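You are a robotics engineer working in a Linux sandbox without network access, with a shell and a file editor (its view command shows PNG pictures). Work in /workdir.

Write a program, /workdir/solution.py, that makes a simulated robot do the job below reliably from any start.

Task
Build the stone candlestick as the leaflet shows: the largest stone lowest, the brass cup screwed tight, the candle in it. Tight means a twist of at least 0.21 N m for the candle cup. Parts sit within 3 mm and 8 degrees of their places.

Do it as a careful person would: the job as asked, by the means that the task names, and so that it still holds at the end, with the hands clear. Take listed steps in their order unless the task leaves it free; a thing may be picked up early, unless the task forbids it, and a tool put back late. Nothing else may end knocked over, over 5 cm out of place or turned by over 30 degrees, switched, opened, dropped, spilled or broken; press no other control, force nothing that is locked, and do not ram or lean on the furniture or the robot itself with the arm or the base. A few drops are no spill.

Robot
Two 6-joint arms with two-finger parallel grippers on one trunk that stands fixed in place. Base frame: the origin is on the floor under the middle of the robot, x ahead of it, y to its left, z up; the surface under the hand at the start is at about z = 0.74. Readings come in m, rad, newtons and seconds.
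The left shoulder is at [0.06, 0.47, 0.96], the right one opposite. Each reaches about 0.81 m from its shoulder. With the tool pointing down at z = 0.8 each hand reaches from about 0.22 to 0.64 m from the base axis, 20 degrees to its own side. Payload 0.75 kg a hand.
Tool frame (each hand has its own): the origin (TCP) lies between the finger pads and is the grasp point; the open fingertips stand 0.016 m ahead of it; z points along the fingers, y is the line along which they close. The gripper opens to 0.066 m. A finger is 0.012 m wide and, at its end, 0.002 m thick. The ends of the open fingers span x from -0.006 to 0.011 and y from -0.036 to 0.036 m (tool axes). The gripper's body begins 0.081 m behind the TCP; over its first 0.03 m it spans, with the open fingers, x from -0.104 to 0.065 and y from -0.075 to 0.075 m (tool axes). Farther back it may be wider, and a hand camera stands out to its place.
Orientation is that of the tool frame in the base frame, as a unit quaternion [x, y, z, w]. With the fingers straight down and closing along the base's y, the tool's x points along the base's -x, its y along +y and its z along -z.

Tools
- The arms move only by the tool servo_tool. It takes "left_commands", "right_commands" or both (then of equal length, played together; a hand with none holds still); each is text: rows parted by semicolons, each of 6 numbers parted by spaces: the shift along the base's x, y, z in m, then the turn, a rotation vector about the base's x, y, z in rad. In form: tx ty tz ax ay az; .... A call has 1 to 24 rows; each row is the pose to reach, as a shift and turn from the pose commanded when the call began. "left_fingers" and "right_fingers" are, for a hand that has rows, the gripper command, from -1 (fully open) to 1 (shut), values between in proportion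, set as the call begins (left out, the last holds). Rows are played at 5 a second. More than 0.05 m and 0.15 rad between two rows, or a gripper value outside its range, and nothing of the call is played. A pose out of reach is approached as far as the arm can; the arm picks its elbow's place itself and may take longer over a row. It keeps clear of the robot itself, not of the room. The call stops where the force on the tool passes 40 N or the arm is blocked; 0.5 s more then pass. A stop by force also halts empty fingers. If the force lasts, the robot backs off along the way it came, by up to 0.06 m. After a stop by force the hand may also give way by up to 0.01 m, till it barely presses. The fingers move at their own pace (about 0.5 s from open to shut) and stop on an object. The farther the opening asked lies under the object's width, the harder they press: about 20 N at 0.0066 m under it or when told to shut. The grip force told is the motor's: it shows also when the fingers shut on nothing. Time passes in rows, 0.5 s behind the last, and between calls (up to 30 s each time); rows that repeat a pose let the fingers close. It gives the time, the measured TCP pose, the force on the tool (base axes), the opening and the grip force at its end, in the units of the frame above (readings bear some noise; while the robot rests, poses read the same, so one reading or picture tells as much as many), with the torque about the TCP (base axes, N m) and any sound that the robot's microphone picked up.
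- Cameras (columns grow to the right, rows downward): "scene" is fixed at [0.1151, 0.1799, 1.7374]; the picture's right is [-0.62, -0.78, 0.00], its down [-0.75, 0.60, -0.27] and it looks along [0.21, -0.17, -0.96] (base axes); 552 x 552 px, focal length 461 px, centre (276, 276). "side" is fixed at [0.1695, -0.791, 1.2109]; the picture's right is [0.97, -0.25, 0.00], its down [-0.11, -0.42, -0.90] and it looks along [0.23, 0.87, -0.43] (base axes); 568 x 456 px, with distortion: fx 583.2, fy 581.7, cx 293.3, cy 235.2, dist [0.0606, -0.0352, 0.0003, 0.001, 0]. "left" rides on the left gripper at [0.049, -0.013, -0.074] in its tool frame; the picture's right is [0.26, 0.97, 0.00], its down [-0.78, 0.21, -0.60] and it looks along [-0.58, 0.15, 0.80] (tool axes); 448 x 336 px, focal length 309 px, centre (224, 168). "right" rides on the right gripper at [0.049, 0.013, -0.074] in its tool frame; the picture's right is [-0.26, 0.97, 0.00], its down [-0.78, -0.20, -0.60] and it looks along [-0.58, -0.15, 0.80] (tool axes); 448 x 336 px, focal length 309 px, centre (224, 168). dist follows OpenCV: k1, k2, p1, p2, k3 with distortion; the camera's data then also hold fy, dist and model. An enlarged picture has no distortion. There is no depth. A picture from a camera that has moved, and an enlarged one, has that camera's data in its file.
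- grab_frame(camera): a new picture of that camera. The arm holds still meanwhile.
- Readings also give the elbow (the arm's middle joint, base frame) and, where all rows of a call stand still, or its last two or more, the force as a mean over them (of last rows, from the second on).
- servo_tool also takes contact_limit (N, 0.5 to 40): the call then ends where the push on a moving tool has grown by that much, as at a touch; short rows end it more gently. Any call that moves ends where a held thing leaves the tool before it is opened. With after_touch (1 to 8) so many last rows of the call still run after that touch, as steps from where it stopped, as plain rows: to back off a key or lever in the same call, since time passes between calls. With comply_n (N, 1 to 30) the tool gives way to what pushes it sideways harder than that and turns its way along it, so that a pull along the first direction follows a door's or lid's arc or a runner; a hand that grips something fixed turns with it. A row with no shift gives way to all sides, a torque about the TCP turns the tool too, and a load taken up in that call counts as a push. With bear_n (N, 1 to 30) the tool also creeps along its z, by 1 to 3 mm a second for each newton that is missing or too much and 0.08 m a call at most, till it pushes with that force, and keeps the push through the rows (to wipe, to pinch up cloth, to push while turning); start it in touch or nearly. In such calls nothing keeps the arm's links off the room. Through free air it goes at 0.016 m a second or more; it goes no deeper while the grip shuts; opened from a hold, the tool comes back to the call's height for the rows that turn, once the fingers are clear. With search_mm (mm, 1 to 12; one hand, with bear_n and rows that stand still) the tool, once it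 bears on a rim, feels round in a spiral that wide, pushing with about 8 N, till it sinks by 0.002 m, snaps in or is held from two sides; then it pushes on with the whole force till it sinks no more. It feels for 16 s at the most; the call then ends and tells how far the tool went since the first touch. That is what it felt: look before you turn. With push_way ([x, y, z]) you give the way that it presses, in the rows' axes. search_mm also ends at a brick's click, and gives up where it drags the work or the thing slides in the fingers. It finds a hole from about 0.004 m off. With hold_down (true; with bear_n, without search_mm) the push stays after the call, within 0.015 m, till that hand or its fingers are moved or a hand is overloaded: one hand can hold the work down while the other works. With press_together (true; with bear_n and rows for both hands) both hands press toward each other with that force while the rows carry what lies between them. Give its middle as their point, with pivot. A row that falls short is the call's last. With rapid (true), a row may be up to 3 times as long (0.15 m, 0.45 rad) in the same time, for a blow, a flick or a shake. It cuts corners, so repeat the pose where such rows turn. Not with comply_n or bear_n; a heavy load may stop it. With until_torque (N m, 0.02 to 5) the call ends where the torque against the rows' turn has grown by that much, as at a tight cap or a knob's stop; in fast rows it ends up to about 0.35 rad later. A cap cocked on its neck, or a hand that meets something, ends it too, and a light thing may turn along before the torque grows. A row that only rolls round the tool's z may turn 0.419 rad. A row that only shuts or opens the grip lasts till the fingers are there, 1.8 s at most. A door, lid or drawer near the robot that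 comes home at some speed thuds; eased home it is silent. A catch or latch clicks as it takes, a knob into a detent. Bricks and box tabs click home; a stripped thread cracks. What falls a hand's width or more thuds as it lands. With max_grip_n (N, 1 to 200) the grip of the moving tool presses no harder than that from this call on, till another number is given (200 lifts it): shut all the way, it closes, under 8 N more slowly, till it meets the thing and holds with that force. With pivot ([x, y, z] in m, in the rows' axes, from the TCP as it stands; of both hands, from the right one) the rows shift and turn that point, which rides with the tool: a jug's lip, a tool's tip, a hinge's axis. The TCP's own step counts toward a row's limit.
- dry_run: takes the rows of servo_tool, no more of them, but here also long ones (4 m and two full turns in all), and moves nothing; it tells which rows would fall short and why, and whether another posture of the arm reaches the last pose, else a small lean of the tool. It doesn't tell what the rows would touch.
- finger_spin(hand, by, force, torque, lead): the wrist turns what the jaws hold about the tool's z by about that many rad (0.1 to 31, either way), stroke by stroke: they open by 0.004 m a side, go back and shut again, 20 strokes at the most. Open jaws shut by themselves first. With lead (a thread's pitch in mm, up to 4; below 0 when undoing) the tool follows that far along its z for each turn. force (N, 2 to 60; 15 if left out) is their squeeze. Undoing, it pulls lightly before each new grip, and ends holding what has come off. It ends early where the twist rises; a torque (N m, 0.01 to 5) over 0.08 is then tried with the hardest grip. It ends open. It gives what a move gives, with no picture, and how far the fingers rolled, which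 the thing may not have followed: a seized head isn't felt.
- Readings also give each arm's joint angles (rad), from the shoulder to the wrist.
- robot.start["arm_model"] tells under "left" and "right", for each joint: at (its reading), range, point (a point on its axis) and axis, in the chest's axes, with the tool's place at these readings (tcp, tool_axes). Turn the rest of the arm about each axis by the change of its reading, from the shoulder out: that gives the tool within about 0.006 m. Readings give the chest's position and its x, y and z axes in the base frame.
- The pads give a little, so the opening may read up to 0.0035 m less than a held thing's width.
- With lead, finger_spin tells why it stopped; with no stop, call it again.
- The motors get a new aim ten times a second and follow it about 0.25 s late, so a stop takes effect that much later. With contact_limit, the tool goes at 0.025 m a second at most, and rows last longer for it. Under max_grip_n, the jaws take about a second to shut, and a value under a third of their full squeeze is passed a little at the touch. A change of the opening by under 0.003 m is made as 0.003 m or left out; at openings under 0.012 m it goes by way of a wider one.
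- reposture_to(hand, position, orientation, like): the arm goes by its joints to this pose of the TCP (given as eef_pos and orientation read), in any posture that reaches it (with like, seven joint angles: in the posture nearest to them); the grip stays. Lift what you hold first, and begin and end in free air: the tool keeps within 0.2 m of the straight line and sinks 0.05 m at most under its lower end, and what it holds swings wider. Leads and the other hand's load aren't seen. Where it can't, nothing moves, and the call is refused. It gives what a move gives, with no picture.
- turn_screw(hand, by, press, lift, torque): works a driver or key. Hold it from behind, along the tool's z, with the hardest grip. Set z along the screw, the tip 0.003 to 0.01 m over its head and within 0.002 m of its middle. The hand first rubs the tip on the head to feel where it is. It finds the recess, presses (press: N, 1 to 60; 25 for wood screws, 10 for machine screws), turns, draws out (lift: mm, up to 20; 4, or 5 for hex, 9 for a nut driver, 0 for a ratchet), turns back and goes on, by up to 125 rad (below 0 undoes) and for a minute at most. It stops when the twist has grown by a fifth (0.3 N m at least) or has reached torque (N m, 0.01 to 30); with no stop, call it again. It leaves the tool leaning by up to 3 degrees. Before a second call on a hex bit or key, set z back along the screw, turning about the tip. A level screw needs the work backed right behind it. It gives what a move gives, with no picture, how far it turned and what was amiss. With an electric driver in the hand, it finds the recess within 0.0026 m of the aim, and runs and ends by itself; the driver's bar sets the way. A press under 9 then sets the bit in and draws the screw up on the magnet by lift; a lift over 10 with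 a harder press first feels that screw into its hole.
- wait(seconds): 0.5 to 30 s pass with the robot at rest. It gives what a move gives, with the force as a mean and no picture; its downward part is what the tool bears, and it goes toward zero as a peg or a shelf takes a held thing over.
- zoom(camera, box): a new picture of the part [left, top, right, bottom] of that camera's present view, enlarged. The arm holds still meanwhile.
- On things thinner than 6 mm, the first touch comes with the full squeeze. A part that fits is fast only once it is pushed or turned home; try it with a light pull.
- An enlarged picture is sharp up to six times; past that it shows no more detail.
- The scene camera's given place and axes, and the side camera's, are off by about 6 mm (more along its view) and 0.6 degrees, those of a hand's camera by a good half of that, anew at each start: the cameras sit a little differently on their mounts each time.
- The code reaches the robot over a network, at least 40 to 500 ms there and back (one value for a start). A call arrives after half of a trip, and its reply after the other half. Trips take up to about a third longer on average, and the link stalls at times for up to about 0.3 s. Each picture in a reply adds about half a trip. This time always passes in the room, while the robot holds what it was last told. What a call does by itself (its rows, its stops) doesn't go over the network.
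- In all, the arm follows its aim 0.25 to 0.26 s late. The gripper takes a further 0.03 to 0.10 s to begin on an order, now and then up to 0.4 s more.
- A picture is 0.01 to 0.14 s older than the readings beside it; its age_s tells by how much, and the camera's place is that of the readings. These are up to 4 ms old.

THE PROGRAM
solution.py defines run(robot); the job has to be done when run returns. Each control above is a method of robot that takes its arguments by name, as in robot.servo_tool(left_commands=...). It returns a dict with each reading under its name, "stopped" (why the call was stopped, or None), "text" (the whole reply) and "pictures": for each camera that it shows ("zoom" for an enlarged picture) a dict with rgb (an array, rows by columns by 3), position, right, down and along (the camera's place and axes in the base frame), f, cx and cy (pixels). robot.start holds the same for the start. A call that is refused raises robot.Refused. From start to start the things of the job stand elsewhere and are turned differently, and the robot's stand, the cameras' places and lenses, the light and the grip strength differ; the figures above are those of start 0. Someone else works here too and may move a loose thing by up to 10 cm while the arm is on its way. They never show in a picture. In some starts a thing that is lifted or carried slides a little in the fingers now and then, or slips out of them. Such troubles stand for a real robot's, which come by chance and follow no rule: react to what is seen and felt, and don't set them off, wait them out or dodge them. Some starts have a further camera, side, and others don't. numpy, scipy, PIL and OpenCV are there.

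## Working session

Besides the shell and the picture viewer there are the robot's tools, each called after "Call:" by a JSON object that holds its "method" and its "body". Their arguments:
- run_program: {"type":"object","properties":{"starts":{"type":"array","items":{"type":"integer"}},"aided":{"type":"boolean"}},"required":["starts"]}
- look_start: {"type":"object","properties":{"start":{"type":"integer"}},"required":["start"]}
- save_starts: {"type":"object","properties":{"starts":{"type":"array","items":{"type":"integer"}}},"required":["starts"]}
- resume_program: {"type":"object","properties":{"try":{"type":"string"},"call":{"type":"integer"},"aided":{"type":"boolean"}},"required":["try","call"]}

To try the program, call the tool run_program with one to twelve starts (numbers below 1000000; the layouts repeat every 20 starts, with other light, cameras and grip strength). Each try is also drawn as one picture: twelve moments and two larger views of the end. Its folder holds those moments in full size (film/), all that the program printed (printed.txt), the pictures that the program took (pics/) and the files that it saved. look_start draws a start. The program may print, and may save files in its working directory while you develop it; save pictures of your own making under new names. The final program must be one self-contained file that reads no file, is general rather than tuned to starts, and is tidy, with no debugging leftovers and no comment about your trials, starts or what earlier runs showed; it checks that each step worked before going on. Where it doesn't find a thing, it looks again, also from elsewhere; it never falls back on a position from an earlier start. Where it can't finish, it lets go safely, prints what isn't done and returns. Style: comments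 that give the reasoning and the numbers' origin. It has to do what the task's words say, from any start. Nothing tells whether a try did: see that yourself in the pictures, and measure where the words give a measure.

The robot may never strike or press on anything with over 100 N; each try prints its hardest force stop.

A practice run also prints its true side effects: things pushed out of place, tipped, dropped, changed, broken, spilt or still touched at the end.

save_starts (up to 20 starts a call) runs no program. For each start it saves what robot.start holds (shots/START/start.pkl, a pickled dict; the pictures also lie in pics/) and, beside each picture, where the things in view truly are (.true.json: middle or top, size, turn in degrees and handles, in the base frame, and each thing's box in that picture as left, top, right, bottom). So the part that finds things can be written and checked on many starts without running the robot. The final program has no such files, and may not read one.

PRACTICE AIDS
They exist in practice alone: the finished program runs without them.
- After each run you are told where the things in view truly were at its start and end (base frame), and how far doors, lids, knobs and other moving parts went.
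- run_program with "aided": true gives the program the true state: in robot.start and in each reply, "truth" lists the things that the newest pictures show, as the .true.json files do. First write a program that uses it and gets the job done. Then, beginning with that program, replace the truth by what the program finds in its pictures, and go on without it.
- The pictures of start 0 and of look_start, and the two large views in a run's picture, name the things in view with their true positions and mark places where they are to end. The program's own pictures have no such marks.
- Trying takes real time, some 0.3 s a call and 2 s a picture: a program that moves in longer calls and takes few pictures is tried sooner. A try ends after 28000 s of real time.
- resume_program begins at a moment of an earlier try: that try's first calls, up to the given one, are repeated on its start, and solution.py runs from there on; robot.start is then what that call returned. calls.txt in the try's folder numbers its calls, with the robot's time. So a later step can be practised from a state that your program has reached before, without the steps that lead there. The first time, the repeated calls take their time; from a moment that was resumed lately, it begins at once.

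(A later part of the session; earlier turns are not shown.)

```bash
cd /workdir && cat src/c_vision.py src/c_vision2_kit.py src/d0_scene.py
```

```text
# ------------------------------------------------------------------------------------------------- pictures

def camera_pose(picture):
    axes = np.array([picture["right"], picture["down"], picture["along"]], float).T
    return frame(picture["position"], Rotation.from_matrix(axes).as_matrix())


def sample(image, pixels):
    """The image's values at these places; a pixel's middle lies at +0.5."""
    flat = (pixels.reshape(len(pixels), -1, 2) - 0.5).astype(np.float32)
    values = cv2.remap(image, flat[..., 0], flat[..., 1], cv2.INTER_LINEAR, borderMode=cv2.BORDER_REPLICATE)
    return values.reshape(pixels.shape[:-1] + image.shape[2:])


class View:
    """A picture with its camera's pose, and a mask of the pixels that nothing is known to hide."""

    def __init__(self, picture, pose):
        self.rgb = np.asarray(picture["rgb"])[..., :3]
        self.image = cv2.GaussianBlur(self.rgb.astype(np.float32), (0, 0), 0.8)
        self.pose, self.focal, self.centre = pose, picture["f"], np.array([picture["cx"], picture["cy"]])
        self.open = np.ones(self.rgb.shape[:2], np.float32)
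        self.open[:3] = self.open[-3:] = self.open[:, :3] = self.open[:, -3:] = 0

    @property
    def eye(self):
        return self.pose[:3, 3]

    def pixels(self, points):
        local = carry(inverse(self.pose), points)
        return self.centre + self.focal * local[..., :2] / np.maximum(local[..., 2:], 0.005)

    def hide(self, points, margin=3):
        """Masks the convex hull of these points."""
        hull = cv2.convexHull(np.clip(self.pixels(points), -9000, 9000).astype(np.int32))
        cv2.fillConvexPoly(self.open, hull, 0)
        cv2.polylines(self.open, [hull], True, 0, 2 * margin)

    def sites(self, points, normals):
        """Where edge points fall, which way their edges face there, and the pixels to a metre that way."""
        pixels = self.pixels(points)
        facing = (self.pixels(points + 1e-5 * normals) - pixels) / 1e-5
        return pixels, unit(facing), norm(facing)

    def edges(self, pixels, facing, kinds, reach):
        """The likeliest edge within reach (pixels) of each site: how far out it lies and its contrast."""
        offsets = np.arange(-reach - 1.5, reach + 1.6, 0.5)
        line = pixels[:, None] + facing[:, None] * offsets[:, None]
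        sideways = facing[:, None, ::-1] * [1, -1]
        profile = sum(sample(self.image, line + k * sideways) for k in (-1.5, 0, 1.5)) / 3
        slope, offsets = profile[:, 2:] - profile[:, :-2], offsets[1:-1]
        strength = np.where(kinds[:, None] == RIM, norm(slope) / 3 ** 0.5, slope.mean(-1) * kinds[:, None])
        # Contrast is taken against the local brightness, so that dark and bright pictures count alike.
        contrast = strength / (profile[:, 1:-1].mean(-1) + 30) * sample(self.open, line[:, 1:-1])
        peak = (strength[:, 1:-1] >= strength[:, :-2]) & (strength[:, 1:-1] >= strength[:, 2:])
        rank = np.sqrt(np.maximum(contrast[:, 1:-1], 0)) * peak * np.exp(-0.5 * (offsets[1:-1] / reach) ** 2)
        rows, best = np.arange(len(pixels)), rank.argmax(1) + 1
        before, at, after = strength[rows, best - 1], strength[rows, best], strength[rows, best + 1]
        fine = np.clip(0.25 * (before - after) / np.minimum(before - 2 * at + after, -1e-6), -0.25, 0.25)
        return offsets[best] + fine, contrast[rows, best] * (rank.max(1) > 0)


class Fit:
    """A shape laid on the edges in one or more views.

    doubt gives the standard deviations of the guess along and about the three axes, and capture how far off its
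    outline may lie.  With play, each view may see the shape shifted by about so much, and swollen by half of it.
    pose is the result, spread its covariance, and match the share of the outline in sight that lies on an edge
    (matches has it for each view).
    """

    def __init__(self, shape, guess, views, doubt, capture=0.004, play=1e-6):
        self.pose, slack = guess, np.zeros((len(views), 4))
        prior = np.diag(1 / np.square(np.r_[doubt, np.tile([play, play, play, play / 2], len(views))]))
        # The search narrows to 2 px, or to 0.4 mm in a close view, where the shapes are the coarser of the two.
        pixel = np.array([norm(view.eye - guess[:3, 3]) / view.focal for view in views])
        last = np.maximum(2 * pixel, 0.0004)
        rounds = 4 + int(2 * np.log2(max(capture / last.min(), 1)))
        for reaches in [*np.geomspace(np.maximum(capture, last), last, rounds), last]:
            shared, own, misses, contrast = zip(*(self.measure(shape, *each) for each in zip(views, reaches, slack)))
            owner = np.repeat(np.arange(len(views)), [len(each) for each in misses])
            slopes, misses, contrast = np.c_[np.vstack(shared), block_diag(*own)], np.hstack(misses), np.hstack(contrast)
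            # Edges under a contrast of 1 % are grain; from 4 % on they are as good as they get.
            weights = np.clip((contrast - 0.01) / 0.03, 0, 1) / (last[owner] / 5) ** 2
            back, step = np.r_[step_between(self.pose, guess), -slack.ravel()], np.zeros(len(prior))
            for share in (2, 3, 4, 4):
                robust = weights / (1 + ((misses - slopes @ step) * share / reaches[owner]) ** 2)
                information = slopes.T @ (slopes * robust[:, None]) + prior
                step = np.linalg.solve(information, slopes.T @ (robust * misses) + prior @ back)
            self.pose, slack = nudged(self.pose, step[:6]), slack + step[6:].reshape(-1, 4)
        self.spread, self.seen = np.linalg.inv(information)[:6, :6], len(misses)
        close = np.exp(-0.5 * ((misses - slopes @ step) / (0.4 * last[owner])) ** 2)
        close *= np.clip((contrast - 0.005) / 0.01, 0, 1)
        self.match = close.sum() / max(self.seen, 30)
        self.matches = [close[owner == index].sum() / max((owner == index).sum(), 20) for index in range(len(views))]

    def measure(self, shape, view, reach, slack):
        """For the outline's points in sight: how they move with the pose and with the slack, how far out the
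        nearest edge lies, and its contrast."""
        points, normals, kinds = shape.outline(carry(inverse(self.pose), view.eye))
        arms, normals = points @ self.pose[:3, :3].T, normals @ self.pose[:3, :3].T
        pixels, facing, scales = view.sites(arms + self.pose[:3, 3] + slack[:3] + slack[3] * normals, normals)
        offsets, contrast = view.edges(pixels, facing, kinds, round(min(reach * np.median(scales), 60)))
        seen = sample(view.open, pixels) > 0.99
        return (np.c_[normals, np.cross(arms, normals)][seen], np.c_[normals, np.ones(len(normals))][seen],
                (offsets / scales)[seen], contrast[seen])


# ------------------------------------------------------------------------------------------------- finding things
# Colours are compared as tones: the logarithms of brightness, red over green and green over blue, each taken
# against the table's wood in the same picture.  That takes out the light and the camera's cast.
BOARD_TONE, BOARD_HEIGHT = np.array([-0.10, -0.37, -0.31]), 0.008
CELL, UNSEEN = 0.002, 9
GRID = np.stack(np.meshgrid(np.arange(0.18, 0.76, CELL), np.arange(-0.66, 0.66, CELL), indexing="ij"), -1)


def tones(rgb):
    red, green, blue = np.moveaxis(np.log(rgb + 8.0), -1, 0)
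    return np.stack([(red + green + blue) / 3, red - green, green - blue], -1)


def cell_of(points):
    index = np.round((np.asarray(points)[..., :2] - GRID[0, 0]) / CELL).astype(int)
    return tuple(np.moveaxis(np.clip(index, 0, np.array(GRID.shape[:2]) - 1), -1, 0))


def disc_mean(values, radius):
    size = 2 * round(radius / CELL) + 1
    disc = cv2.getStructuringElement(cv2.MORPH_ELLIPSE, (size, size)).astype(np.float32)
    return cv2.filter2D(values.astype(np.float32), -1, disc / disc.sum())


def grown(mask, radius):
    return disc_mean(mask, radius) > 1e-3


def cells_within(points):
    """The cells of GRID inside the convex hull of these points, seen from above."""
    mask = np.zeros(GRID.shape[:2], np.uint8)
    corners = np.round((np.asarray(points)[:, 1::-1] - GRID[0, 0, ::-1]) / CELL).astype(np.int32)
    return cv2.fillConvexPoly(mask, cv2.convexHull(corners), 1) > 0


def likeness(tone, wanted, spread):
    return np.exp(-0.5 * np.square((tone - wanted) / spread).sum(-1))


def wood_tone(view):
    """The table's tone in a view.  Between its front edge and the leaflet nearly all is wood or blue board."""
    places = GRID[cell_of([0.27, 0])[0]:cell_of([0.58, 0])[0]:2, ::2]
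    pixels = view.pixels(np.dstack([places, np.full(places.shape[:2], TABLE)]))
    ground = tones(sample(view.image, pixels))[sample(view.open, pixels) > 0.99]
    if len(ground) < 50:
        ground = tones(view.image[::8, ::8]).reshape(-1, 3)
    ground = ground[ground[:, 0] > np.percentile(ground[:, 0], 80) - 0.4]
    return np.median(ground - np.outer(ground[:, 1] + ground[:, 2] < -0.1, BOARD_TONE), axis=0)


class Look:
    """Views taken at one time, which can be laid flat on GRID at any height."""

    def __init__(self, views):
        self.views, self.woods, self.layers = views, [wood_tone(view) for view in views], {}

    def flat(self, height):
        """Each cell's tone, and the number of the view that gave it or -1."""
        if height not in self.layers:
            points, nearest = np.dstack([GRID, np.full(GRID.shape[:2], height)]), np.full(GRID.shape[:2], np.inf)
            tone, source = np.full(points.shape, UNSEEN, np.float32), np.full(GRID.shape[:2], -1)
            for index, view in enumerate(self.views):
                pixels = view.pixels(points)
                off_middle = norm(pixels - np.array(view.rgb.shape[1::-1]) / 2)
                better = (sample(view.open, pixels) > 0.99) & (off_middle < nearest)
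                tone[better] = tones(sample(view.image, pixels)[better]) - self.woods[index]
                source[better], nearest[better] = index, off_middle[better]
            self.layers[height] = tone, source
        return self.layers[height]


class Part:
    """One thing of the kit.  rest is the height of its origin above the table as it is laid out, hold the height
    above its origin where the fingers meet it, and rise how far above its foot the next part's foot comes to sit."""

    def __init__(self, name, shape, tone, spread, rest, hold=0.0, rise=None):
        self.name, self.shape, self.tone, self.spread, self.rest = name, shape, tone, spread, rest
        self.skin, self.half = shape.skin(), shape.half
        self.hold, self.rise = hold, rise or 2 * shape.half[2]
        self.pose, self.built = None, False

    def stances(self, fallen):
        """The ways it may be turned, as it is laid out or after a fall."""
        if isinstance(self.shape, Plinth):
            return [] if fallen else [turn(z=a) for a in np.arange(4) * np.pi / 8]
        if isinstance(self.shape, Stone):
            return [turn(z=a) @ turn(x=np.pi * fallen) for a in np.arange(8) * np.pi / 4]
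        if not fallen:
            return [np.eye(3)]
        lying = [turn(z=a) @ turn(y=np.pi / 2) for a in np.arange(16) * np.pi / 8]
        return [turn(x=np.pi)] + (lying if self.half[2] > 0.01 else [])

    def doubt(self, across, height):
        """Standard deviations for a Fit.  Only a stone is apt to lie askew, on a board's edge."""
        tilt = {Plinth: 0.003, Stone: 0.08, Turned: 0.03}[type(self.shape)]
        return [across, across, height, tilt, tilt, 0.3]

    def candidates(self, tone, allowed):
        """The cells where the map looks most like this part: its colour inside, another one around it."""
        like = likeness(tone, self.tone, self.spread)
        inner, outer = 0.85 * self.half[1], 1.1 * self.half[0] + 0.004
        body = disc_mean(like, inner)
        like = np.maximum(like, 0.5 * (tone[..., 0] == UNSEEN))
        near, far = disc_mean(like, outer) * outer ** 2, disc_mean(like, outer + 0.01) * (outer + 0.01) ** 2
        around = (far - near) / ((outer + 0.01) ** 2 - outer ** 2)
        score = np.maximum(body - around, 0)
        if isinstance(self.shape, Stone):       # the dark hole gives away even the stone of the table's colour
            shade = np.minimum(tone[..., 0], 0.5)
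            score += body * np.clip(disc_mean(shade, 0.01) - disc_mean(shade, 0.002), 0, 1)
        score = score * allowed
        for _ in range(5):
            cell = np.unravel_index(score.argmax(), score.shape)
            if score[cell] < 0.08:
                return
            yield cell
            score[norm(GRID - GRID[cell]) < 1.3 * self.half[1]] = 0

    def rate(self, fit, view, wood):
        """Gives a Fit its merit: the outline's match, lessened where little of the outline is in sight, where
        the inside lacks this part's colour, and where that colour goes on outside."""
        points = carry(fit.pose, self.shape.outline(carry(inverse(fit.pose), view.eye))[0])
        hull = cv2.convexHull(np.clip(view.pixels(points), -9000, 9000).astype(np.int32))
        inside, band = np.zeros((2,) + view.open.shape, np.uint8)
        cv2.fillConvexPoly(inside, hull, 1)
        cv2.polylines(band, [hull], True, 1, min(int(0.016 * view.focal / norm(view.eye - fit.pose[:3, 3])) + 1, 99))
        within, beyond = (likeness(tones(view.image[(mask > 0) & (view.open > 0)]) - wood, self.tone, self.spread)
                          for mask in (inside, band > inside))
        within, beyond = within.sum() / max(len(within), 1), beyond.sum() / max(len(beyond), 1)
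        beyond = max(beyond - likeness(np.zeros(3), self.tone, self.spread), 0)
        fit.merit = fit.match * min(2 * fit.seen / len(points), 1) * min(within / 0.35, 1) * (1 - beyond)
        return fit

    def search(self, look, allowed, fallen=False, loose=False):
        """The best Fit of this part in the allowed cells, or None if nothing there passes for it.  fallen also
        tries it lying or upside down; loose is for a camera whose pose is not yet gauged."""
        doubt = [0.02] * 3 + [0.06, 0.06, 0.3] if loose else self.doubt(0.01, 0.004)
        level = TABLE + (0.02 if fallen or self.rest < 0.04 else self.rest)
        tone, source = look.flat(level)
        best = None
        for cell in self.candidates(tone, allowed & (source >= 0)):
            view, wood = look.views[source[cell]], look.woods[source[cell]]
            sight = np.r_[GRID[cell], level] - view.eye
            for axes in self.stances(False) + (self.stances(True) if fallen else []):
                height = TABLE + (np.abs(axes[2]) @ self.half + 0.004 if fallen and self.rest else self.rest)
                spot = view.eye + sight * (max(height, TABLE + 0.02) - view.eye[2]) / sight[2]
                fit = Fit(self.shape, frame([*spot[:2], height], axes), [view], doubt, 0.006 + 0.08 * self.half[0])
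                if best is None or fit.match > best.merit:
                    best = max(filter(None, (best, self.rate(fit, view, wood))), key=lambda each: each.merit)
            if best.merit > 0.7:
                break
        return best if best and best.merit > 0.5 else None


def kit():
    """The plinth, and the parts in the leaflet's order.  Shapes and tones were measured from pictures of them."""
    def stone(name, tone, spread, half, mouth, factors):
        return Part(name, Stone(half, factors, mouth), tone, spread, half[2] + BOARD_HEIGHT / 2)

    brass = (-0.6, 0.15, 0.75), (0.9, 0.35, 0.3)
    return Part("plinth", Plinth(), (-0.65, -0.10, -0.19), (0.17, 0.06, 0.06), 0.0), [
        stone("grey stone", (-0.27, -0.1, -0.19), (0.15, 0.05, 0.06), (0.043, 0.0275, 0.012),
              (0.00463, 0.00769, -0.015, -0.005),
              (26, 0, 2, 2, 43, -169, -43, -21, -41, -29, 4, -47, 9, 5, 1, -3, -7, 12, -6, -43, 48, -158, 46, 19, -67,
               -45, -8, 94, 4, -11, 7, 54, -45, -34, 14, -4)),
        stone("white stone", (0.14, -0.06, -0.11), (0.12, 0.05, 0.05), (0.0375, 0.026, 0.011),
              (0.00441, 0.00802, -0.01, -0),
              (21, 0, -32, 22, 22, -50, -3, 12, -26, -10, 49, -20, 11, -5, 10, -49, -9, 5, -3, -70, 21, -61, -32, -13,
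               -69, -16, -50, 55, 11, 2, 6, 65, -17, -8, 42, -53)),
        stone("red stone", (-0.68, 0.47, 0), (0.25, 0.15, 0.08), (0.033, 0.023, 0.0105),
              (0.00459, 0.00701, 0.019, -0.032),
              (90, -1, 87, -53, 70, -181, 0, 28, -127, -50, -37, -62, 50, 9, -21, 92, -46, -12, 6, 15, 35, -172, -184,
               18, -228, -23, -38, 31, -1, -7, -9, 7, -106, -59, -5, 62)),
        stone("tan stone", (-0.11, 0.01, 0.03), (0.15, 0.05, 0.06), (0.028, 0.021, 0.0095),
              (0.00469, 0.00545, -0.04, -0.011),
              (92, -10, 55, -26, -38, -244, -55, 1, -31, -56, 6, 56, -5, -23, 38, -77, -13, 21, -12, -4, 101, -324,
               68, 9, -201, -38, -19, -2, 2, 14, 19, -11, -165, -62, 22, -22)),
        stone("black stone", (-1, -0.08, -0.17), (0.25, 0.08, 0.08), (0.023, 0.0185, 0.009),
              (0.00481, 0.00579, -0.011, 0.012),
              (148, -15, -61, 15, 28, -261, -44, -6, -140, -36, 55, -11, -19, 2, 7, 10, -34, 0, 17, -69, 39, -262,
               160, -28, -287, -41, -2, -8, 28, 1, -29, 34, -160, -39, 13, 6)),
        Part("collar", Turned([(4.35, -5), (13.9, -5), (13.9, 5), (4.35, 5)]),
             (-0.7, 0.22, 0.07), (0.25, 0.1, 0.08), 0.021),
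        Part("drip dish", Turned([(4.35, -4.5), (25.3, -4.5), (27, 4.5), (25.3, 4.5), (24.2, -2.4), (4.35, -2.4)]),
             *brass, 0.0205, rise=0.0021),
        Part("cup", Turned([(0, -17), (8.8, -17), (8.8, -4.2), (14.1, -4.2), (14.2, 17), (10.75, 17), (10.75, -3),
                            (0, -3)]), *brass, 0.025, hold=0.006, rise=0.014),
        Part("candle", Turned([(0, -50), (10.45, -50), (10.45, 29), (3.1, 40.2), (0.7, 43), (0.7, 50), (0, 50)],
                              creases=False), (-0.9, 0.95, -0.24), (0.35, 0.25, 0.12), 0.058)]


# ------------------------------------------------------------------------------------------------- the table
# The front edge of the plate that the arms stand on.
BASE_PLATE = np.array([(0.18, y, z) for y in np.arange(-0.65, 0.65, 0.02) for z in (0.79, 0.82, 0.85)])


class Scene:
    """Where everything is, in the scene camera's frame; the arms are gauged to agree with it."""

    def __init__(self, robot):
        self.robot, self.whole = robot, robot.start["pictures"]["scene"]
        self.plinth, self.parts = kit()
        self.boards = self.ground = np.zeros(GRID.shape[:2], bool)
        self.clutter, self.random = [BASE_PLATE], np.random.default_rng(0)

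    def tiles(self):
        """Three enlarged pictures that cover the work area, at about 1 mm to a pixel."""
        whole, size = View(self.whole, camera_pose(self.whole)), np.array(np.shape(self.whole["rgb"])[1::-1])
        views = []
        for right, left in ((-0.55, -0.1), (-0.22, 0.22), (0.1, 0.58)):
            corners = np.clip(whole.pixels(box((0.21, right, 0.76), (0.66, left, 0.76))), 0, size)
            half = size / 2 * np.clip((np.ptp(corners, axis=0) / size).max(), 0.2, 1)
            middle = np.clip((corners.min(0) + corners.max(0)) / 2, half, size - half)
            picture = self.robot.zoom(camera="scene", box=[*map(float, middle - half), *map(float, middle + half)])
            views.append(View(picture["pictures"]["zoom"], camera_pose(picture["pictures"]["zoom"])))
        return views

    def shadow(self, part, eye, height):
        """The cells that a part covers when a picture from this eye is laid flat at this height."""
        points = carry(part.pose, part.skin)
        flat = eye + (points - eye) * ((height - eye[2]) / (points[:, 2:] - eye[2]))
        if part is self.plinth:
            low = part.skin[:, 2] < PLINTH_TOP + 0.001
            return cells_within(np.vstack([flat[low], points[low]])) | cells_within(flat[~low])
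        return cells_within(flat)

    def grounded(self, part, pose, eye):
        """From a metre away a part's distance and tilt are less sure than the table's height."""
        if lean(pose) < 0.5:
            height, axes = TABLE + part.rest, turn(z=heading(pose))
        else:
            height, axes = TABLE + 0.004 - (part.skin @ pose[2, :3]).min(), pose[:3, :3]
        return frame(eye + (pose[:3, 3] - eye) * (height - eye[2]) / (pose[2, 3] - eye[2]), axes)

    def survey(self, only=None, held=None):
        """Finds the loose parts again, the boards, and whatever else stands on the table; or only one part."""
        look = Look(self.tiles())
        eye, taken = look.views[0].eye, np.zeros(GRID.shape[:2], bool)
        allowed = (GRID[..., 0] < 0.68) & (np.abs(GRID[..., 1]) < 0.6)
        for part in [only] if only else [self.plinth] + self.parts:
            if not part.built and part is not held:
                fit = part.search(look, allowed & ~taken)
                part.pose = self.grounded(part, fit.pose, eye) if fit else None
            if part.pose is not None:
                taken |= self.shadow(part, eye, TABLE + 0.02)
        if not only:
            self.chart(look, eye)
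            for part in self.parts:
                if isinstance(part.shape, Stone) and part.pose is not None and not part.built:
                    part.pose[2, 3] = self.floor(part.pose[:3, 3]) + part.half[2]

    def chart(self, look, eye):
        """Maps the boards, the bare ground that a part can be put on, and the clutter to keep away from."""
        tone, source = look.flat(TABLE + 0.004)
        parts = np.zeros(GRID.shape[:2], bool)
        for part in [self.plinth] + self.parts:
            if part.pose is not None:
                parts |= grown(self.shadow(part, eye, TABLE + 0.004), 0.006)
        blue = likeness(tone, BOARD_TONE - [0.08, 0, 0], (0.25, 0.07, 0.07)) > 0.2
        self.boards = np.zeros_like(blue)
        for patch in patches(disc_mean(blue, 0.004) > 0.6, 0.008):
            corners = cv2.boxPoints(cv2.minAreaRect(GRID[patch].astype(np.float32)))
            self.boards |= grown(cells_within(corners), CELL)
        wood = disc_mean(likeness(tone, (-0.05, 0, 0), (0.16, 0.035, 0.045)) > 0.1, 0.006) > 0.5
        # Specks are shadows.
        self.ground = ~np.any(patches(disc_mean(wood | self.boards | parts, 0.006) < 0.5, 0.001), axis=0)
        # Before the table's front edge there is only the floor; what else is no ground stands on the table.
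        other = ~self.ground & (source >= 0) & (GRID[..., 0] > 0.3)
        self.clutter = [BASE_PLATE]
        for patch in patches(disc_mean(other, 0.008) > 0.5, 0.001):
            patch = cells_within(GRID[patch])
            rim = GRID[::4, ::4][(patch & grown(~patch, 0.008))[::4, ::4]]
            # In the middle it is the leaflet, 0.27 m high and leaning back; at the sides lie low cloths.
            top, back = (0.27, 0.3) if np.abs(GRID[patch][:, 1]).min() < 0.25 else (0.07, 0.0)
            self.clutter += [np.c_[rim + [back * z, 0], np.full(len(rim), TABLE + z)] for z in np.arange(0, top, 0.02)]

    def footprint(self, part, pose=None):
        return cells_within(carry(part.pose if pose is None else pose, part.skin))

    def floor(self, points):
        return TABLE + BOARD_HEIGHT * self.boards[cell_of(points)]

    def obstacles(self, *without):
        return np.vstack(self.clutter + [carry(part.pose, part.skin) for part in [self.plinth] + self.parts
                                         if part.pose is not None and part not in without])


def patches(mask, area):
    """The connected pieces of a mask that have at least this area."""
    count, labels, stats, _ = cv2.connectedComponentsWithStats(mask.astype(np.uint8))
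    return [labels == index for index in range(1, count) if stats[index, cv2.CC_STAT_AREA] * CELL ** 2 > area]
```

```bash
cd /workdir && cat src/d_arm.py src/e_gauge.py
```

```text
# ------------------------------------------------------------------------------------------------- the arms

class Chain:
    """An arm's geometry.  Its six angles are: the heading of the arm's plane, the upper arm's lean from the
    vertical, the elbow's bend, and the wrist's roll, pitch and second roll."""

    def __init__(self, model, chest):
        points = np.array(model["point"])
        self.shoulder = points[1] + chest
        self.upper, self.fore = norm(points[3] - points[1]), norm(points[5] - points[3])
        self.hand = norm(model["tcp"] - points[5])

    def pose(self, angles):
        plane = turn(z=angles[0])
        forearm = plane @ turn(y=angles[1] + angles[2])
        axes = forearm @ turn(z=angles[3]) @ turn(y=angles[4]) @ turn(z=angles[5])
        elbow = self.shoulder + plane @ turn(y=angles[1])[:, 2] * self.upper
        return frame(elbow + forearm[:, 2] * self.fore + axes[:, 2] * self.hand, axes)

    def angles(self, pose):
        """The angles for a pose, elbow up and wrist bent down; out of reach the elbow comes out straight."""
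        wrist = pose[:3, 3] - pose[:3, 2] * self.hand - self.shoulder
        cosine = (wrist @ wrist - self.upper ** 2 - self.fore ** 2) / (2 * self.upper * self.fore)
        bend = np.arccos(np.clip(cosine, -1, 1))
        bearing = np.arctan2(wrist[1], wrist[0])
        leaning = (np.arctan2(np.hypot(*wrist[:2]), wrist[2])
                   - np.arctan2(self.fore * np.sin(bend), self.upper + self.fore * np.cos(bend)))
        rest = (turn(z=bearing) @ turn(y=leaning + bend)).T @ pose[:3, :3]
        return np.array([bearing, leaning, bend, np.arctan2(rest[1, 2], rest[0, 2]),
                         np.arccos(np.clip(rest[2, 2], -1, 1)), np.arctan2(rest[2, 1], -rest[2, 0])])


class Errors:
    """What lies between an arm's readings and the truth: an offset in each joint, the camera's seat on the hand
    and the arm's seat on the trunk.  The usual sizes follow the task sheet (2 to 6 degrees in all, mostly in the
    wrist; 3 mm and 0.35 degrees for a hand camera)."""
    usual = np.r_[np.radians([1.5, 0.7, 1.0, 3.0, 1.5, 2.0]), [0.003] * 3, [0.006] * 3, 0.02, 0.02, 0.005,
                  [0.003] * 2]

    def __init__(self, chain, mount, values=np.zeros(17)):
        self.chain, self.told_mount, self.values = chain, mount, values
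        self.mount = nudged(mount, values[6:12])
        seat = frame(chain.shoulder)
        self.seat = nudged(seat, np.r_[values[12:], 0]) @ inverse(seat)

    def true(self, reading):
        angles = self.chain.angles(reading)
        return self.seat @ self.chain.pose(angles + self.values[:6]) @ inverse(self.chain.pose(angles)) @ reading

    def camera(self, reading):
        return self.true(reading) @ self.mount

    def reading(self, pose):
        """The reading at which the tool truly has this pose."""
        local = inverse(self.seat) @ pose
        angles = self.chain.angles(local)
        return self.chain.pose(angles - self.values[:6]) @ inverse(self.chain.pose(angles)) @ local

    def fitted(self, fingers, sightings, gauge):
        """The errors that explain how the camera sees its own fingers and a gauge whose pose is known, and how
        badly each sighting of the gauge still fits.  fingers is a Fit in the tool's frame; a sighting is the
        tool's reading, the camera pose that was assumed, and the gauge's Fit in that picture."""
        def weights(fit):       # no fit is trusted beyond 0.2 mm and 0.06 degrees
            return np.linalg.cholesky(np.linalg.inv(fit.spread + np.diag([0.0002] * 3 + [0.001] * 3) ** 2)).T

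        terms = [(None, inverse(self.mount) @ fingers.pose, np.eye(4), weights(fingers))]
        terms += [(reading, inverse(camera) @ fit.pose, gauge, weights(fit)) for reading, camera, fit in sightings]

        def misses(scaled):
            errors = Errors(self.chain, self.told_mount, scaled * self.usual)
            return [weight @ step_between((errors.mount if reading is None else errors.camera(reading)) @ seen, true)
                    for reading, seen, true, weight in terms]

        found = least_squares(lambda x: np.concatenate(misses(x) + [x]), self.values / self.usual).x
        return Errors(self.chain, self.told_mount, found * self.usual), norm(np.array(misses(found)))[1:]


WIDE_OPEN = 0.066
# The hand as boxes in the tool's frame (low corner, high corner), with y counted outward from the middle: the
# palm, the camera, the motor behind, and the wrist.  From the task sheet and from pictures of the hand.
HAND = np.array([[(-0.025, 0, -0.17), (0.020, 0.075, -0.081)], [(0.020, 0, -0.125), (0.072, 0.036, -0.070)],
                 [(-0.105, 0, -0.18), (-0.055, 0.040, -0.105)], [(-0.055, 0, -0.24), (0.035, 0.045, -0.125)]])
# A finger in slices from its tip back, with y counted outward from its pad.
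FINGER = np.array([[(-0.0015, 0, 0.011), (0.009, 0.004, 0.0156)], [(-0.006, 0, 0.004), (0.011, 0.007, 0.011)],
                   [(-0.009, 0.001, -0.006), (0.013, 0.012, 0.004)], [(-0.014, 0.002, -0.018), (0.016, 0.017, -0.006)],
                   [(-0.018, 0.003, -0.03), (0.018, 0.022, -0.018)], [(-0.022, 0.004, -0.081), (0.022, 0.042, -0.03)]])


class Arm:
    """One arm.  Poses are true ones in the scene's frame, unless they are called readings."""

    def __init__(self, robot, side, scene):
        self.robot, self.side, self.scene, self.outward = robot, side, scene, 1 if side == "left" else -1
        self.chain = Chain(robot.start["arm_model"][side], np.array(robot.start["chest position"]))
        self.note(robot.start)
        self.errors = Errors(self.chain, inverse(self.reading) @ camera_pose(robot.start["pictures"][side]))
        self.held = self.grip = None        # the part in the fingers, and its pose in the tool's frame
        self.other = None

    def note(self, reply):
        axes = Rotation.from_quat(reply[self.side + "_orientation"]).as_matrix()
        self.reading, self.gap = frame(reply[self.side + "_eef_pos"], axes), reply[self.side + "_finger_gap"]
        return reply

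    @property
    def pose(self):
        return self.errors.true(self.reading)

    def bearing(self, point):
        return np.arctan2(*(point - self.chain.shoulder)[1::-1])

    def hide_in(self, view, whole=True):
        """Masks this hand, or only its fingers, in a view."""
        palm = [box(low * [1, 0, 1] - high * [0, 1, 0], high) for low, high in HAND] if whole else []
        for block in [*Fingers(self.gap).wedges(2.1 if whole else 1.7), *palm]:
            view.hide(carry(self.pose, block), round(view.focal / (300 if whole else 80)) + 1)

    # ---- what the arm can do

    def strain(self, pose):
        """0 for an easy posture, rising to 1 where a joint is at its limit or the elbow all but straight."""
        _, leaning, bend, roll, pitch, spin = self.chain.angles(self.errors.reading(pose))
        return max(0, 1 - min((bend - 0.3) / 0.4, (2.8 - bend) / 0.3, (1.4 - leaning) / 0.1, (2.4 - abs(roll)) / 0.6,
                              (pitch - 0.25) / 0.3, (2.17 - pitch) / 0.15, (2.98 - abs(spin)) / 0.4))

    def in_reach(self, pose):
        """The pose, drawn level toward the shoulder as far as it takes to leave the elbow a little bent."""
        wrist = self.errors.reading(pose) @ [0, 0, -self.chain.hand, 1]
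        out = wrist[:3] - self.chain.shoulder
        most = np.sqrt(max((0.975 * (self.chain.upper + self.chain.fore)) ** 2 - out[2] ** 2, 0.01))
        return shifted(pose, np.r_[unit(out[:2]) * min(most - norm(out[:2]), 0), 0])

    def room(self, pose, gap, obstacles, load=None):
        """The least distance from the fingers, the rest of the hand, the forearm and a load (points in the
        tool's frame) to the obstacles and the ground."""
        boxes = np.vstack([HAND + [[-0.003] * 3, [0.003] * 3], FINGER + [0, gap / 2, 0]])
        local = carry(inverse(pose), obstacles)
        local = local[norm(local - [0, 0, -0.09]) < 0.2]
        folded = np.c_[local[:, 0], np.abs(local[:, 1]), local[:, 2]]
        gaps = [norm(np.maximum(np.maximum(boxes[:, :1] - folded, folded - boxes[:, 1:]), 0)).min(initial=1)]
        corners = boxes[:, box((0, 0, 0), (1, 1, 1)).astype(int), np.arange(3)].reshape(-1, 3)
        corners = np.vstack([corners, corners * [1, -1, 1]])
        if load is not None:
            gaps.append(norm(np.maximum(np.maximum(load.min(0) - local, local - load.max(0)), 0)).min(initial=1))
            corners = np.vstack([corners, load])
        corners = carry(pose, corners)
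        gaps.append((corners[:, 2] - self.scene.floor(corners)).min())
        wrist, tall = carry(pose, [0, 0, -self.chain.hand]), obstacles[obstacles[:, 2] > 0.84]
        for back in (0.05, 0.1, 0.15):          # the forearm, 0.04 m in radius, rises from the wrist to the elbow
            gaps.append(norm(tall - wrist - back * unit(self.chain.shoulder - wrist)).min(initial=1) - 0.04)
        return min(gaps)

    # ---- moving

    def servo(self, steps, gap=None, **options):
        options[self.side + "_commands"] = ";".join(" ".join(f"{value:.5f}" for value in row) for row in steps)
        if gap is not None:
            options[self.side + "_fingers"] = float(np.clip(1 - 2 * gap / WIDE_OPEN, -1, 1))
        return self.note(self.robot.servo_tool(**options))

    def fingers(self, gap, **options):
        return self.servo(np.zeros((4, 6)), gap, **options)

    def follow(self, readings):
        """Plays a list of readings as rows.  They count from where the arm is, so its lag is carried along."""
        for first in range(0, len(readings), 22):
            origin = readings[first - 1] if first else self.reading
            reply = self.servo([step_between(origin, reading) for reading in readings[first:first + 22]])
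            if reply["stopped"] and "force" in reply["stopped"]:
                raise Trouble(f"the {self.side} hand met something on its way")

    def straight(self, start, end, stride):
        step = step_between(start, end)
        count = int(max(norm(step[:3]) / stride, norm(step[3:]) / (4 * stride))) + 1
        return [self.errors.reading(nudged(start, step * share)) for share in eased(count)]

    def swing(self, start, end, stride):
        """Between two poses by the joints, so that the wrist never winds past its stop."""
        a, b = (self.chain.angles(self.errors.reading(pose)) for pose in (start, end))
        poses = [self.chain.pose(a + share * (b - a)) for share in np.linspace(0, 1, 13)]
        steps = np.array([step_between(*pair) for pair in zip(poses, poses[1:])])
        count = int(12 * max(norm(steps[:, :3]).max() / stride, norm(steps[:, 3:]).max() / (4 * stride))) + 1
        return [self.chain.pose(a + share * (b - a)) for share in eased(count)]

    def steer(self, target, within=0.002, tries=4, stride=0.015):
        """Goes straight to a pose.  The soft joints leave the tool short of it, so the rest is asked for again."""
        for _ in range(tries):
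            self.follow(self.straight(self.pose, target, stride))
            miss = step_between(self.pose, target)
            if norm(miss[:3]) < within and norm(miss[3:]) < 8 * within:
                return True
        return False

    def travel(self, target, within=0.004):
        """Up, across at the lowest height that clears everything by 25 mm, and down."""
        start, obstacles = self.pose, self.scene.obstacles(self.held)
        load = None if self.held is None else carry(self.grip, self.held.skin)
        stride = 0.03 if self.held is None else 0.02
        for height in np.arange(0.8, 1.13, 0.03):
            ends = [self.in_reach(shifted(pose, UP * max(height - pose[2, 3], 0))) for pose in (start, target)]
            way = [self.errors.true(reading) for reading in self.swing(*ends, 0.03)]
            if all(self.room(pose, self.gap, obstacles, load) > 0.025 for pose in ends[:1] + way):
                break
        if ends[0][2, 3] > start[2, 3] + 0.002:
            self.steer(ends[0], 0.008, stride=stride)
        self.follow(self.swing(self.pose, ends[1], stride))
        if not self.steer(target, within, stride=stride) and norm(self.pose[:3, 3] - target[:3, 3]) > 0.02:
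            raise Trouble(f"the {self.side} hand did not get where it was sent")

    def park(self):
        """Out to the side, where the arm hides nothing from the scene camera."""
        target = frame((0.25, 0.62 * self.outward, 1.03), turn(z=0.7 * self.outward) @ DOWN)
        if norm(self.pose[:3, 3] - target[:3, 3]) > 0.03:
            self.travel(target, 0.02)

    def rates(self):
        """The tool's step for a turn of each joint, as columns."""
        angles = self.chain.angles(self.reading)
        here = self.chain.pose(angles)
        return np.array([step_between(here, self.chain.pose(angles + 1e-5 * each)) / 1e-5 for each in np.eye(6)]).T

    def land(self, target, point=np.zeros(3), within=0.0007, tries=3):
        """Comes down on a pose so that a point in the tool's frame is where it should be, sideways to a fraction
        of a millimetre.  The joints stick, so small corrections get lost; but their lag repeats to 0.5 mm when a
        move does.  So the same loop, 40 mm up, a little aside and down, is made again with the last miss taken off."""
        for _ in range(tries):
            miss = step_between(self.pose, target)
            aside, top = self.rates() @ [0.012, 0, 0, 0.03, 0, 0.03], miss + np.r_[UP * 0.04, 0, 0, 0]
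            count = int(max(norm((top + aside)[:3]) / 0.02, norm((top + aside)[3:]) / 0.08)) + 1
            self.servo([(top + aside) * share for share in np.linspace(0, 1, count + 1)[1:]]
                       + [miss + (top - miss) * share + aside * max(2 * share - 1, 0)
                          for share in (0.9, 0.7, 0.5, 0.3, 0.15, 0.05, 0)])
            off = carry(self.pose, point) - carry(target, point)
            trace('   land', mm(off))  # dev
            if norm(off[:2]) < within and abs(off[2]) < 0.003:
                return True
        return False

    def settle(self, target):
        """The last millimetres down to a pose, in steps that are too short to overshoot much."""
        for _ in range(4):
            height = self.pose[2, 3] - target[2, 3]
            if height > 0.001:
                self.servo([np.r_[-UP * min(height, 0.004) * share, 0, 0, 0] for share in (0.5, 1)])

    def wiggle(self, depth, radius, count=24, period=6):
        """Down by depth while the wrist leads the tool round small circles.  That finds a hole that is narrowly
        missed, and frees a part that cants on the rod."""
        wrist = self.rates()[:, 3:5]
        shares = np.arange(1, count + 1) / count
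        radii = radius * np.clip(np.minimum(shares / 0.3, (1 - shares) / 0.12), 0, 1)
        circles = ring(period)[np.arange(count) % period, :2] * radii[:, None]
        return self.servo(circles @ np.linalg.pinv(wrist[:2], 0.1).T @ wrist.T - np.outer(shares, np.r_[UP * depth, 0, 0, 0]))

    # ---- seeing

    def look(self, points=None):
        """A picture from the hand's camera, enlarged round these points if any, with the fingers masked."""
        picture = self.robot.start["pictures"][self.side]
        size, area = np.array(np.shape(picture["rgb"])[1::-1]), None
        if points is not None:
            pixels = View(picture, self.errors.camera(self.reading)).pixels(points)
            half = size / 2 * np.clip(((np.ptp(pixels, axis=0) + 24) / size).max(), 0.25, 1)
            middle = np.clip((pixels.min(0) + pixels.max(0)) / 2, half, size - half)
            area = [*map(float, middle - half), *map(float, middle + half)] if half[0] < 0.45 * size[0] else None
        if area:
            picture = self.robot.zoom(camera=self.side, box=area)["pictures"]["zoom"]
        else:
            picture = self.robot.grab_frame(camera=self.side)["pictures"][self.side]
        # The camera's place comes with more digits than the tool's, and from the picture's own moment.
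        self.reading = camera_pose(picture) @ inverse(self.errors.told_mount)
        view = View(picture, self.errors.camera(self.reading))
        view.reading, view.tool = self.reading, self.pose
        self.hide_in(view, whole=False)
        return view


def eased(count):
    """Shares of a move for its rows: count at full speed, with a slower one at each end."""
    speeds = np.r_[0.45, np.ones(count - 1), 0.55] if count > 1 else np.ones(1)
    return np.cumsum(speeds) / speeds.sum()


# ------------------------------------------------------------------------------------------------- gauging an arm

def aimed(arm, point, distance, axes):
    """The tool's pose with these axes that has a point in the middle of the camera's picture."""
    return frame(point - axes @ carry(arm.errors.mount, UP * distance), axes)


def viewpoints(arm, aim, count, distances, swing, lowest, trait):
    """Tool poses from which the camera sees a point, as unlike in some trait as the arm's reach allows.  They are
    drawn by chance, so a second try looks from elsewhere."""
    obstacles, random, poses = arm.scene.obstacles(), arm.scene.random, []
    for _ in range(80 * count):
        axes = turn(*random.uniform(-0.45, 0.45, 2)) @ turn(z=arm.bearing(aim) + random.uniform(-swing, swing)) @ DOWN
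        pose = aimed(arm, aim, random.uniform(*distances), axes)
        if pose[2, 3] > lowest and arm.strain(pose) < 0.8:
            poses.append(pose)
    traits, chosen = np.array([trait(pose) for pose in poses]), []
    apart = 9 + norm(traits - traits.mean(0)) if poses else np.zeros(0)
    while len(chosen) < count and apart.max(initial=0) > 0:
        index = apart.argmax()
        if arm.room(poses[index], WIDE_OPEN, obstacles) > 0.03:
            chosen.append(poses[index])
            apart = np.minimum(apart, norm(traits - traits[index]))
        apart[index] = 0
    return sorted(chosen, key=lambda pose: arm.chain.angles(pose)[5])


def sight_plinth(plinth, view):
    """The plinth as one picture shows it, when the camera's own pose may be degrees off."""
    found = plinth.search(Look([view]), norm(GRID - plinth.pose[:2, 3]) < 0.08, loose=True)
    if found is None:
        return None
    quarter = round(wrap(heading(plinth.pose) - heading(found.pose)) / (np.pi / 2))
    return Fit(plinth.shape, found.pose @ frame(axes=turn(z=quarter * np.pi / 2)), [view], [0.02] * 3 + [0.1] * 3, 0.002)


def gauge(arm):
    """Finds the arm's errors from pictures of the plinth, which has to stand still through all of them."""
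    scene, plinth = arm.scene, arm.scene.plinth
    before, sightings, views = plinth.pose, [], []
    # The hand stays 6 cm over the rod's tip, in case the plinth is moved meanwhile.
    for pose in viewpoints(arm, plinth.pose[:3, 3] + UP * 0.05, 6, (0.24, 0.34), 1.5, TABLE + ROD_TOP + 0.06,
                           lambda pose: arm.chain.angles(pose) * [2, 2, 1, 1.5, 1.5, 0.7]):
        arm.travel(pose, 0.02)
        view = arm.look()
        views.append(View(dict(rgb=view.rgb, f=view.focal, cx=view.centre[0], cy=view.centre[1]), arm.errors.mount))
        fit = sight_plinth(plinth, view)
        if fit and fit.match > 0.6:
            sightings.append((view.reading, view.pose, fit))
    arm.park()
    scene.survey(plinth)
    if plinth.pose is None or norm(plinth.pose[:3, 3] - before[:3, 3]) > 0.003:
        raise Trouble("the plinth was moved while the arm was gauged")
    fingers = Fit(Fingers(arm.gap), np.eye(4), views, [0.004] * 3 + [0.008] * 3, 0.008)
    while len(sightings) >= 4 and fingers.match > 0.6:
        errors, misses = arm.errors.fitted(fingers, sightings, before)
        if misses.max() < 5:        # in standard deviations; a good sighting has 1 to 3
            arm.errors = errors
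            return misses
        sightings.pop(misses.argmax())
    raise Trouble(f"the {arm.side} camera's pictures of the plinth do not agree")
```

```bash
cd /workdir && cat src/f_hand.py; cat dev/hook.py dev/build.py
```

```text
# ------------------------------------------------------------------------------------------------- taking hold
PAD = np.array([0.003, 0.0, 0.009])     # where a part is met, in the tool's frame: 7 mm behind the fingertips
PLAY = 0.0004                           # what is left of an arm's errors once it is gauged


def waist(part):
    """Where the fingers meet a part, in its own frame; the headings along which they may close; its width there."""
    if not isinstance(part.shape, Stone):
        return UP * part.hold, np.arange(16) * np.pi / 8, 2 * part.half[0]
    # Only across a stone's least width do the two points of touch lie opposite one another.
    sides = ring(180)[:90]
    widths = part.shape.reach(sides) + part.shape.reach(-sides)
    side = sides[widths.argmin()]
    middle = part.shape.touch(np.array([side, -side])).mean(0) * [1, 1, 0]
    return middle, np.arctan2(side[1], side[0]) + np.array([0, np.pi]), widths.min()


def opening(part):
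    return min(waist(part)[2] + 0.016, WIDE_OPEN)


def holds(part):
    """The ways to hold a part: a cost, a name for the hand's slant, and the part's pose in the tool's frame.
    A pitch above 0 lowers the camera's side of the hand.  A stone that lies askew may need a roll as well."""
    middle, closings, _ = waist(part)
    askew = isinstance(part.shape, Stone) and lean(part.pose) > 0.08
    rolls = (0, -0.15, 0.15, -0.3, 0.3) if askew else (0,)
    for closing, pitch, roll in itertools.product(closings, (0, 0.15, 0.3, 0.45, 0.6, 0.8, -0.2, -0.4), rolls):
        axes = turn(z=closing - np.pi / 2) @ turn(y=-pitch) @ turn(x=roll) @ DOWN
        # The cup has to sit on the wrist's own axis, and the fingertips stay 2.5 mm above any part's foot.
        tool = frame(middle - axes @ (PAD * [part.name != "cup", 1, 1]), axes)
        low = carry(tool, Fingers.tip)[:, 2].min() + part.half[2]
        yield 2 * pitch ** 2 + 5 * abs(roll), (pitch, roll), inverse(shifted(tool, UP * max(0.0025 - low, 0)))


def effort(arm, poses, gap, obstacles, least_room=0.001):
    """A cost for passing through some tool poses, from the joints' strain and the want of room; or infinity."""
    strain = max(arm.strain(pose) for pose in poses)
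    room = min(arm.room(pose, gap, obstacles) for pose in poses) if strain < 1 else 0
    return 1.5 * strain ** 2 + least_room / room if room > least_room else np.inf


def examine(arm, part):
    """Two close views from different sides give a part's place, its tilt, and which way round a stone lies."""
    views = []
    for pose in viewpoints(arm, part.pose[:3, 3], 2, (0.17, 0.21), 0.7, TABLE + 0.08,
                           lambda pose: pose[:3, :3] @ arm.errors.mount[:3, 2]):
        arm.travel(pose, 0.02)
        views.append(arm.look())
    if len(views) < 2:
        raise Trouble(f"the {part.name} lies where no hand can look at it")
    ways = [turn(z=way) @ turn(*tilt) for way in (0, np.pi) for tilt in ((0, 0), *(0.25 * ring(4)[:, :2]))]
    fits = [Fit(part.shape, part.pose @ frame(axes=way), views, part.doubt(0.006, 0.004), 0.01, PLAY)
            for way in (ways if isinstance(part.shape, Stone) else ways[:1])]
    fit = max(fits, key=lambda each: each.match)
    trace('  examine', part.name, np.round(fit.matches, 2), st(part.pose, fit.pose))  # dev
    for view in views: keep('exam', view, part=part.name, fit=fit.pose)  # dev
    if min(fit.matches) < 0.45:
        raise Trouble(f"the {part.name} is not where it was")
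    part.pose = fit.pose
    return views


def take(arm, part, grip, views):
    """Comes down on a part, looking again on the way, grips it and lifts it clear of its place."""
    arm.fingers(opening(part))
    for height in (0.035, 0):
        target = shifted(part.pose @ inverse(grip), UP * height)
        if height:
            arm.travel(target, 0.006)
        else:
            arm.land(shifted(target, UP * 0.003), PAD, 0.0012)
            arm.settle(target)
        views = views + [arm.look()]
        fit = Fit(part.shape, part.pose, views, part.doubt(0.003, 0.002), 0.004, PLAY)
        trace('  near', np.round(fit.matches, 2), st(part.pose, fit.pose))  # dev
        keep('near', views[-1], part=part.name, fit=fit.pose)  # dev
        if fit.matches[-1] < 0.35:
            arm.steer(shifted(arm.pose, UP * 0.03), 0.01)
            raise Trouble(f"the {part.name} is not where it was")
        part.pose = fit.pose
    # The closing fingers push the part to their middle.
    grip = inverse(arm.pose) @ part.pose
    arm.held, arm.grip, part.pose = part, shifted(grip, [0, -carry(grip, waist(part)[0])[1], 0]), None
    trace('  waist in tool', mm(carry(grip, waist(part)[0])))  # dev
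    arm.fingers(0.0)
    in_hand(arm)
    # Pegs and the candle's ring hold a part for the first 20 mm, so those are taken slowly and straight up.
    arm.steer(shifted(arm.pose, UP * 0.03), 0.004, stride=0.004)
    in_hand(arm)


def in_hand(arm):
    """Measures how the part sits in the fingers.  Held at two points it may slide, or pivot about their line."""
    part = arm.held
    middle, _, width = waist(part)
    if not width - 0.006 < arm.gap < width + 0.008:
        raise Trouble(f"the {part.name} is not in the fingers")
    view, pivot, best = arm.look(), frame(carry(arm.grip, middle)), None
    for angle, slide in itertools.product((0, -0.15, 0.15, -0.3, 0.3, -0.5, 0.5), (0, 0.006)):
        guess = view.tool @ pivot @ frame(axes=turn(y=angle)) @ inverse(pivot) @ arm.grip
        fit = Fit(part.shape, shifted(guess, -UP * slide), [view], [0.0015] * 3 + [0.06] * 3, 0.003, PLAY / 2)
        best = fit if best is None or fit.match > best.match + 0.05 else best
        if best.match > 0.75:
            break
    trace('  in hand', round(best.match, 2), st(view.tool @ arm.grip, best.pose), 'gap', mm(arm.gap))  # dev
    keep('held', view, part=part.name, fit=best.pose)  # dev
    if best.match < 0.4:
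        raise Trouble(f"the {part.name} does not sit in the fingers as it should")
    arm.grip = inverse(view.tool) @ best.pose
    return view


def release(arm):
    """Opens the fingers, and leaves the part where it is."""
    part = arm.held
    part.pose, arm.held = arm.pose @ arm.grip, None
    arm.fingers(opening(part))
# ---- dev hooks
import pickle, time, traceback, zlib, base64
np.set_printoptions(precision=2, suppress=True, linewidth=200)
DEV = []; SPY = []
class Spy:
    def __init__(s, robot): s.r = robot; s.start = robot.start; s.Refused = robot.Refused; s.truth = {}; s.n = 0; s.t = 0; s.note(robot.start); SPY.append(s); s.log = open('trace.txt', 'w')
    def note(s, r):
        s.t = r.get('time_s', s.t)
        for t in r.get('truth') or []:
            n = t['name']
            k = {86:'grey stone',75:'white stone',66:'red stone',56:'tan stone',46:'black stone'}.get(round(max(t['size'])*1000), n) if n == 'drilled stone' else {'slate plinth':'plinth','wooden collar':'collar','candle cup':'cup'}.get(n, n)
            s.truth[k] = t
    def __getattr__(s, k):
        def f(**a):
            r = getattr(s.r, k)(**a); s.note(r); s.n += 1
            if 'time_s' in r and 'left_eef_pos' in r or 'right_eef_pos' in r: s.last = r
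            if r.get('stopped'): trace('  [stopped: %s]' % r['stopped'][:150])
            return r
        return f
def trace(*a):
    s = SPY[0]; line = ' '.join(' '.join(str(x).split()) if not isinstance(x, str) else x for x in a).replace('[ ', '[')
    s.log.write('%d %s\n' % (s.n, line)); s.log.flush()
    if 'TROUBLE' in line or 'MISSED' in line: print(s.n, line.strip())
def keep(tag, view, **k):
    ok, png = cv2.imencode('.png', view.rgb); n = k.get('part', 'plinth'); s = SPY[0]
    DEV.append(dict(tag=tag, n=s.n, png=png, pic=dict(f=view.focal, cx=view.centre[0], cy=view.centre[1]), pose=view.pose, open=np.packbits(view.open > 0), tool=getattr(view, 'tool', None), truth=s.truth.get(n), tplinth=s.truth.get('plinth'), plinth=JOB[0].plinth.pose if JOB else None, **k))
    t = s.truth.get(n)
    if t and tag in ('side', 'placed'): trace('      truth', mm(np.array(t['centre']) - [*s.truth['plinth']['centre'][:2], 0]), 'tilt', t.get('tilt'))
def mm(v): return (np.asarray(v) * 1000).round(1)
def st(a, b): d = step_between(a, b); return '%s mm %s deg' % (' '.join(str(mm(d[:3])).split()), ' '.join(str(np.degrees(d[3:]).round(1)).split()))
JOB = []
RESUME = None
def checkpoint(job):
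    s = SPY[0]; sc = job.scene; st0 = {k: v for k, v in s.start.items() if k != 'pictures'}
    st0['pictures'] = {c: {k: (np.zeros_like(v) if k == 'rgb' else v) for k, v in p.items()} for c, p in s.start['pictures'].items()}
    d = dict(n=s.n, start=st0, maps=(sc.boards, sc.ground, sc.clutter), built=job.plinth.shape.built, parts=[(p.pose, p.built) for p in [job.plinth] + job.parts],
             arms=[(a.errors.values, a.reading, a.gap, job.gauged.get(a), a.held and a.held.name, a.grip) for a in job.arms])
    open('ck%d.z' % s.n, 'wb').write(zlib.compress(pickle.dumps(d)))
def restore(robot):
    d = pickle.loads(zlib.decompress(base64.b64decode(RESUME))); robot.start = d['start']; robot.n = d['n']; job = Job(robot); sc = job.scene
    sc.boards, sc.ground, sc.clutter = d['maps']; job.plinth.shape.built = d['built']
    for p, (q, b) in zip([job.plinth] + job.parts, d['parts']): p.pose, p.built = q, b
    for a, (v, r, g, at, held, grip) in zip(job.arms, d['arms']):
        a.errors = Errors(a.chain, a.errors.told_mount, v); a.reading, a.gap, a.grip = r, g, grip; a.held = next((p for p in job.parts if p.name == held), None)
        if at is not None: job.gauged[a] = at
    return job
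def run(robot):
    robot = Spy(robot); t0 = time.time()
    try:
        job = restore(robot) if RESUME else Job(robot); JOB.append(job); main(job); print('done', robot.n, round(time.time() - t0))
    except Exception: e = traceback.format_exc(); trace(e); print(e.splitlines()[-1])
    pickle.dump(DEV, open('dev.pkl', 'wb'))
def main(job): job.build()
import glob,sys,os,base64
src=''.join(open(f).read() for f in sorted(glob.glob('/workdir/src/*.py')))
open('/workdir/dev/sol.py','w').write(src+'\ndef trace(*a, **k): pass\nkeep=mm=st=checkpoint=trace\n')
if len(sys.argv)>1:
    if sys.argv[1]=='final': src=''.join(l for l in src.splitlines(True) if not l.rstrip().endswith('# dev'))
    extra='' if sys.argv[1]=='final' else ''.join('\n\n'+(open(f'/workdir/dev/{a}.py').read() if not a.endswith('.z') else 'RESUME = %r\n'%base64.b64encode(open(a,'rb').read())) for a in sys.argv[1:])
    open('/workdir/solution.py','w').write(src+extra)
print(len(src.splitlines()),'lines')
```

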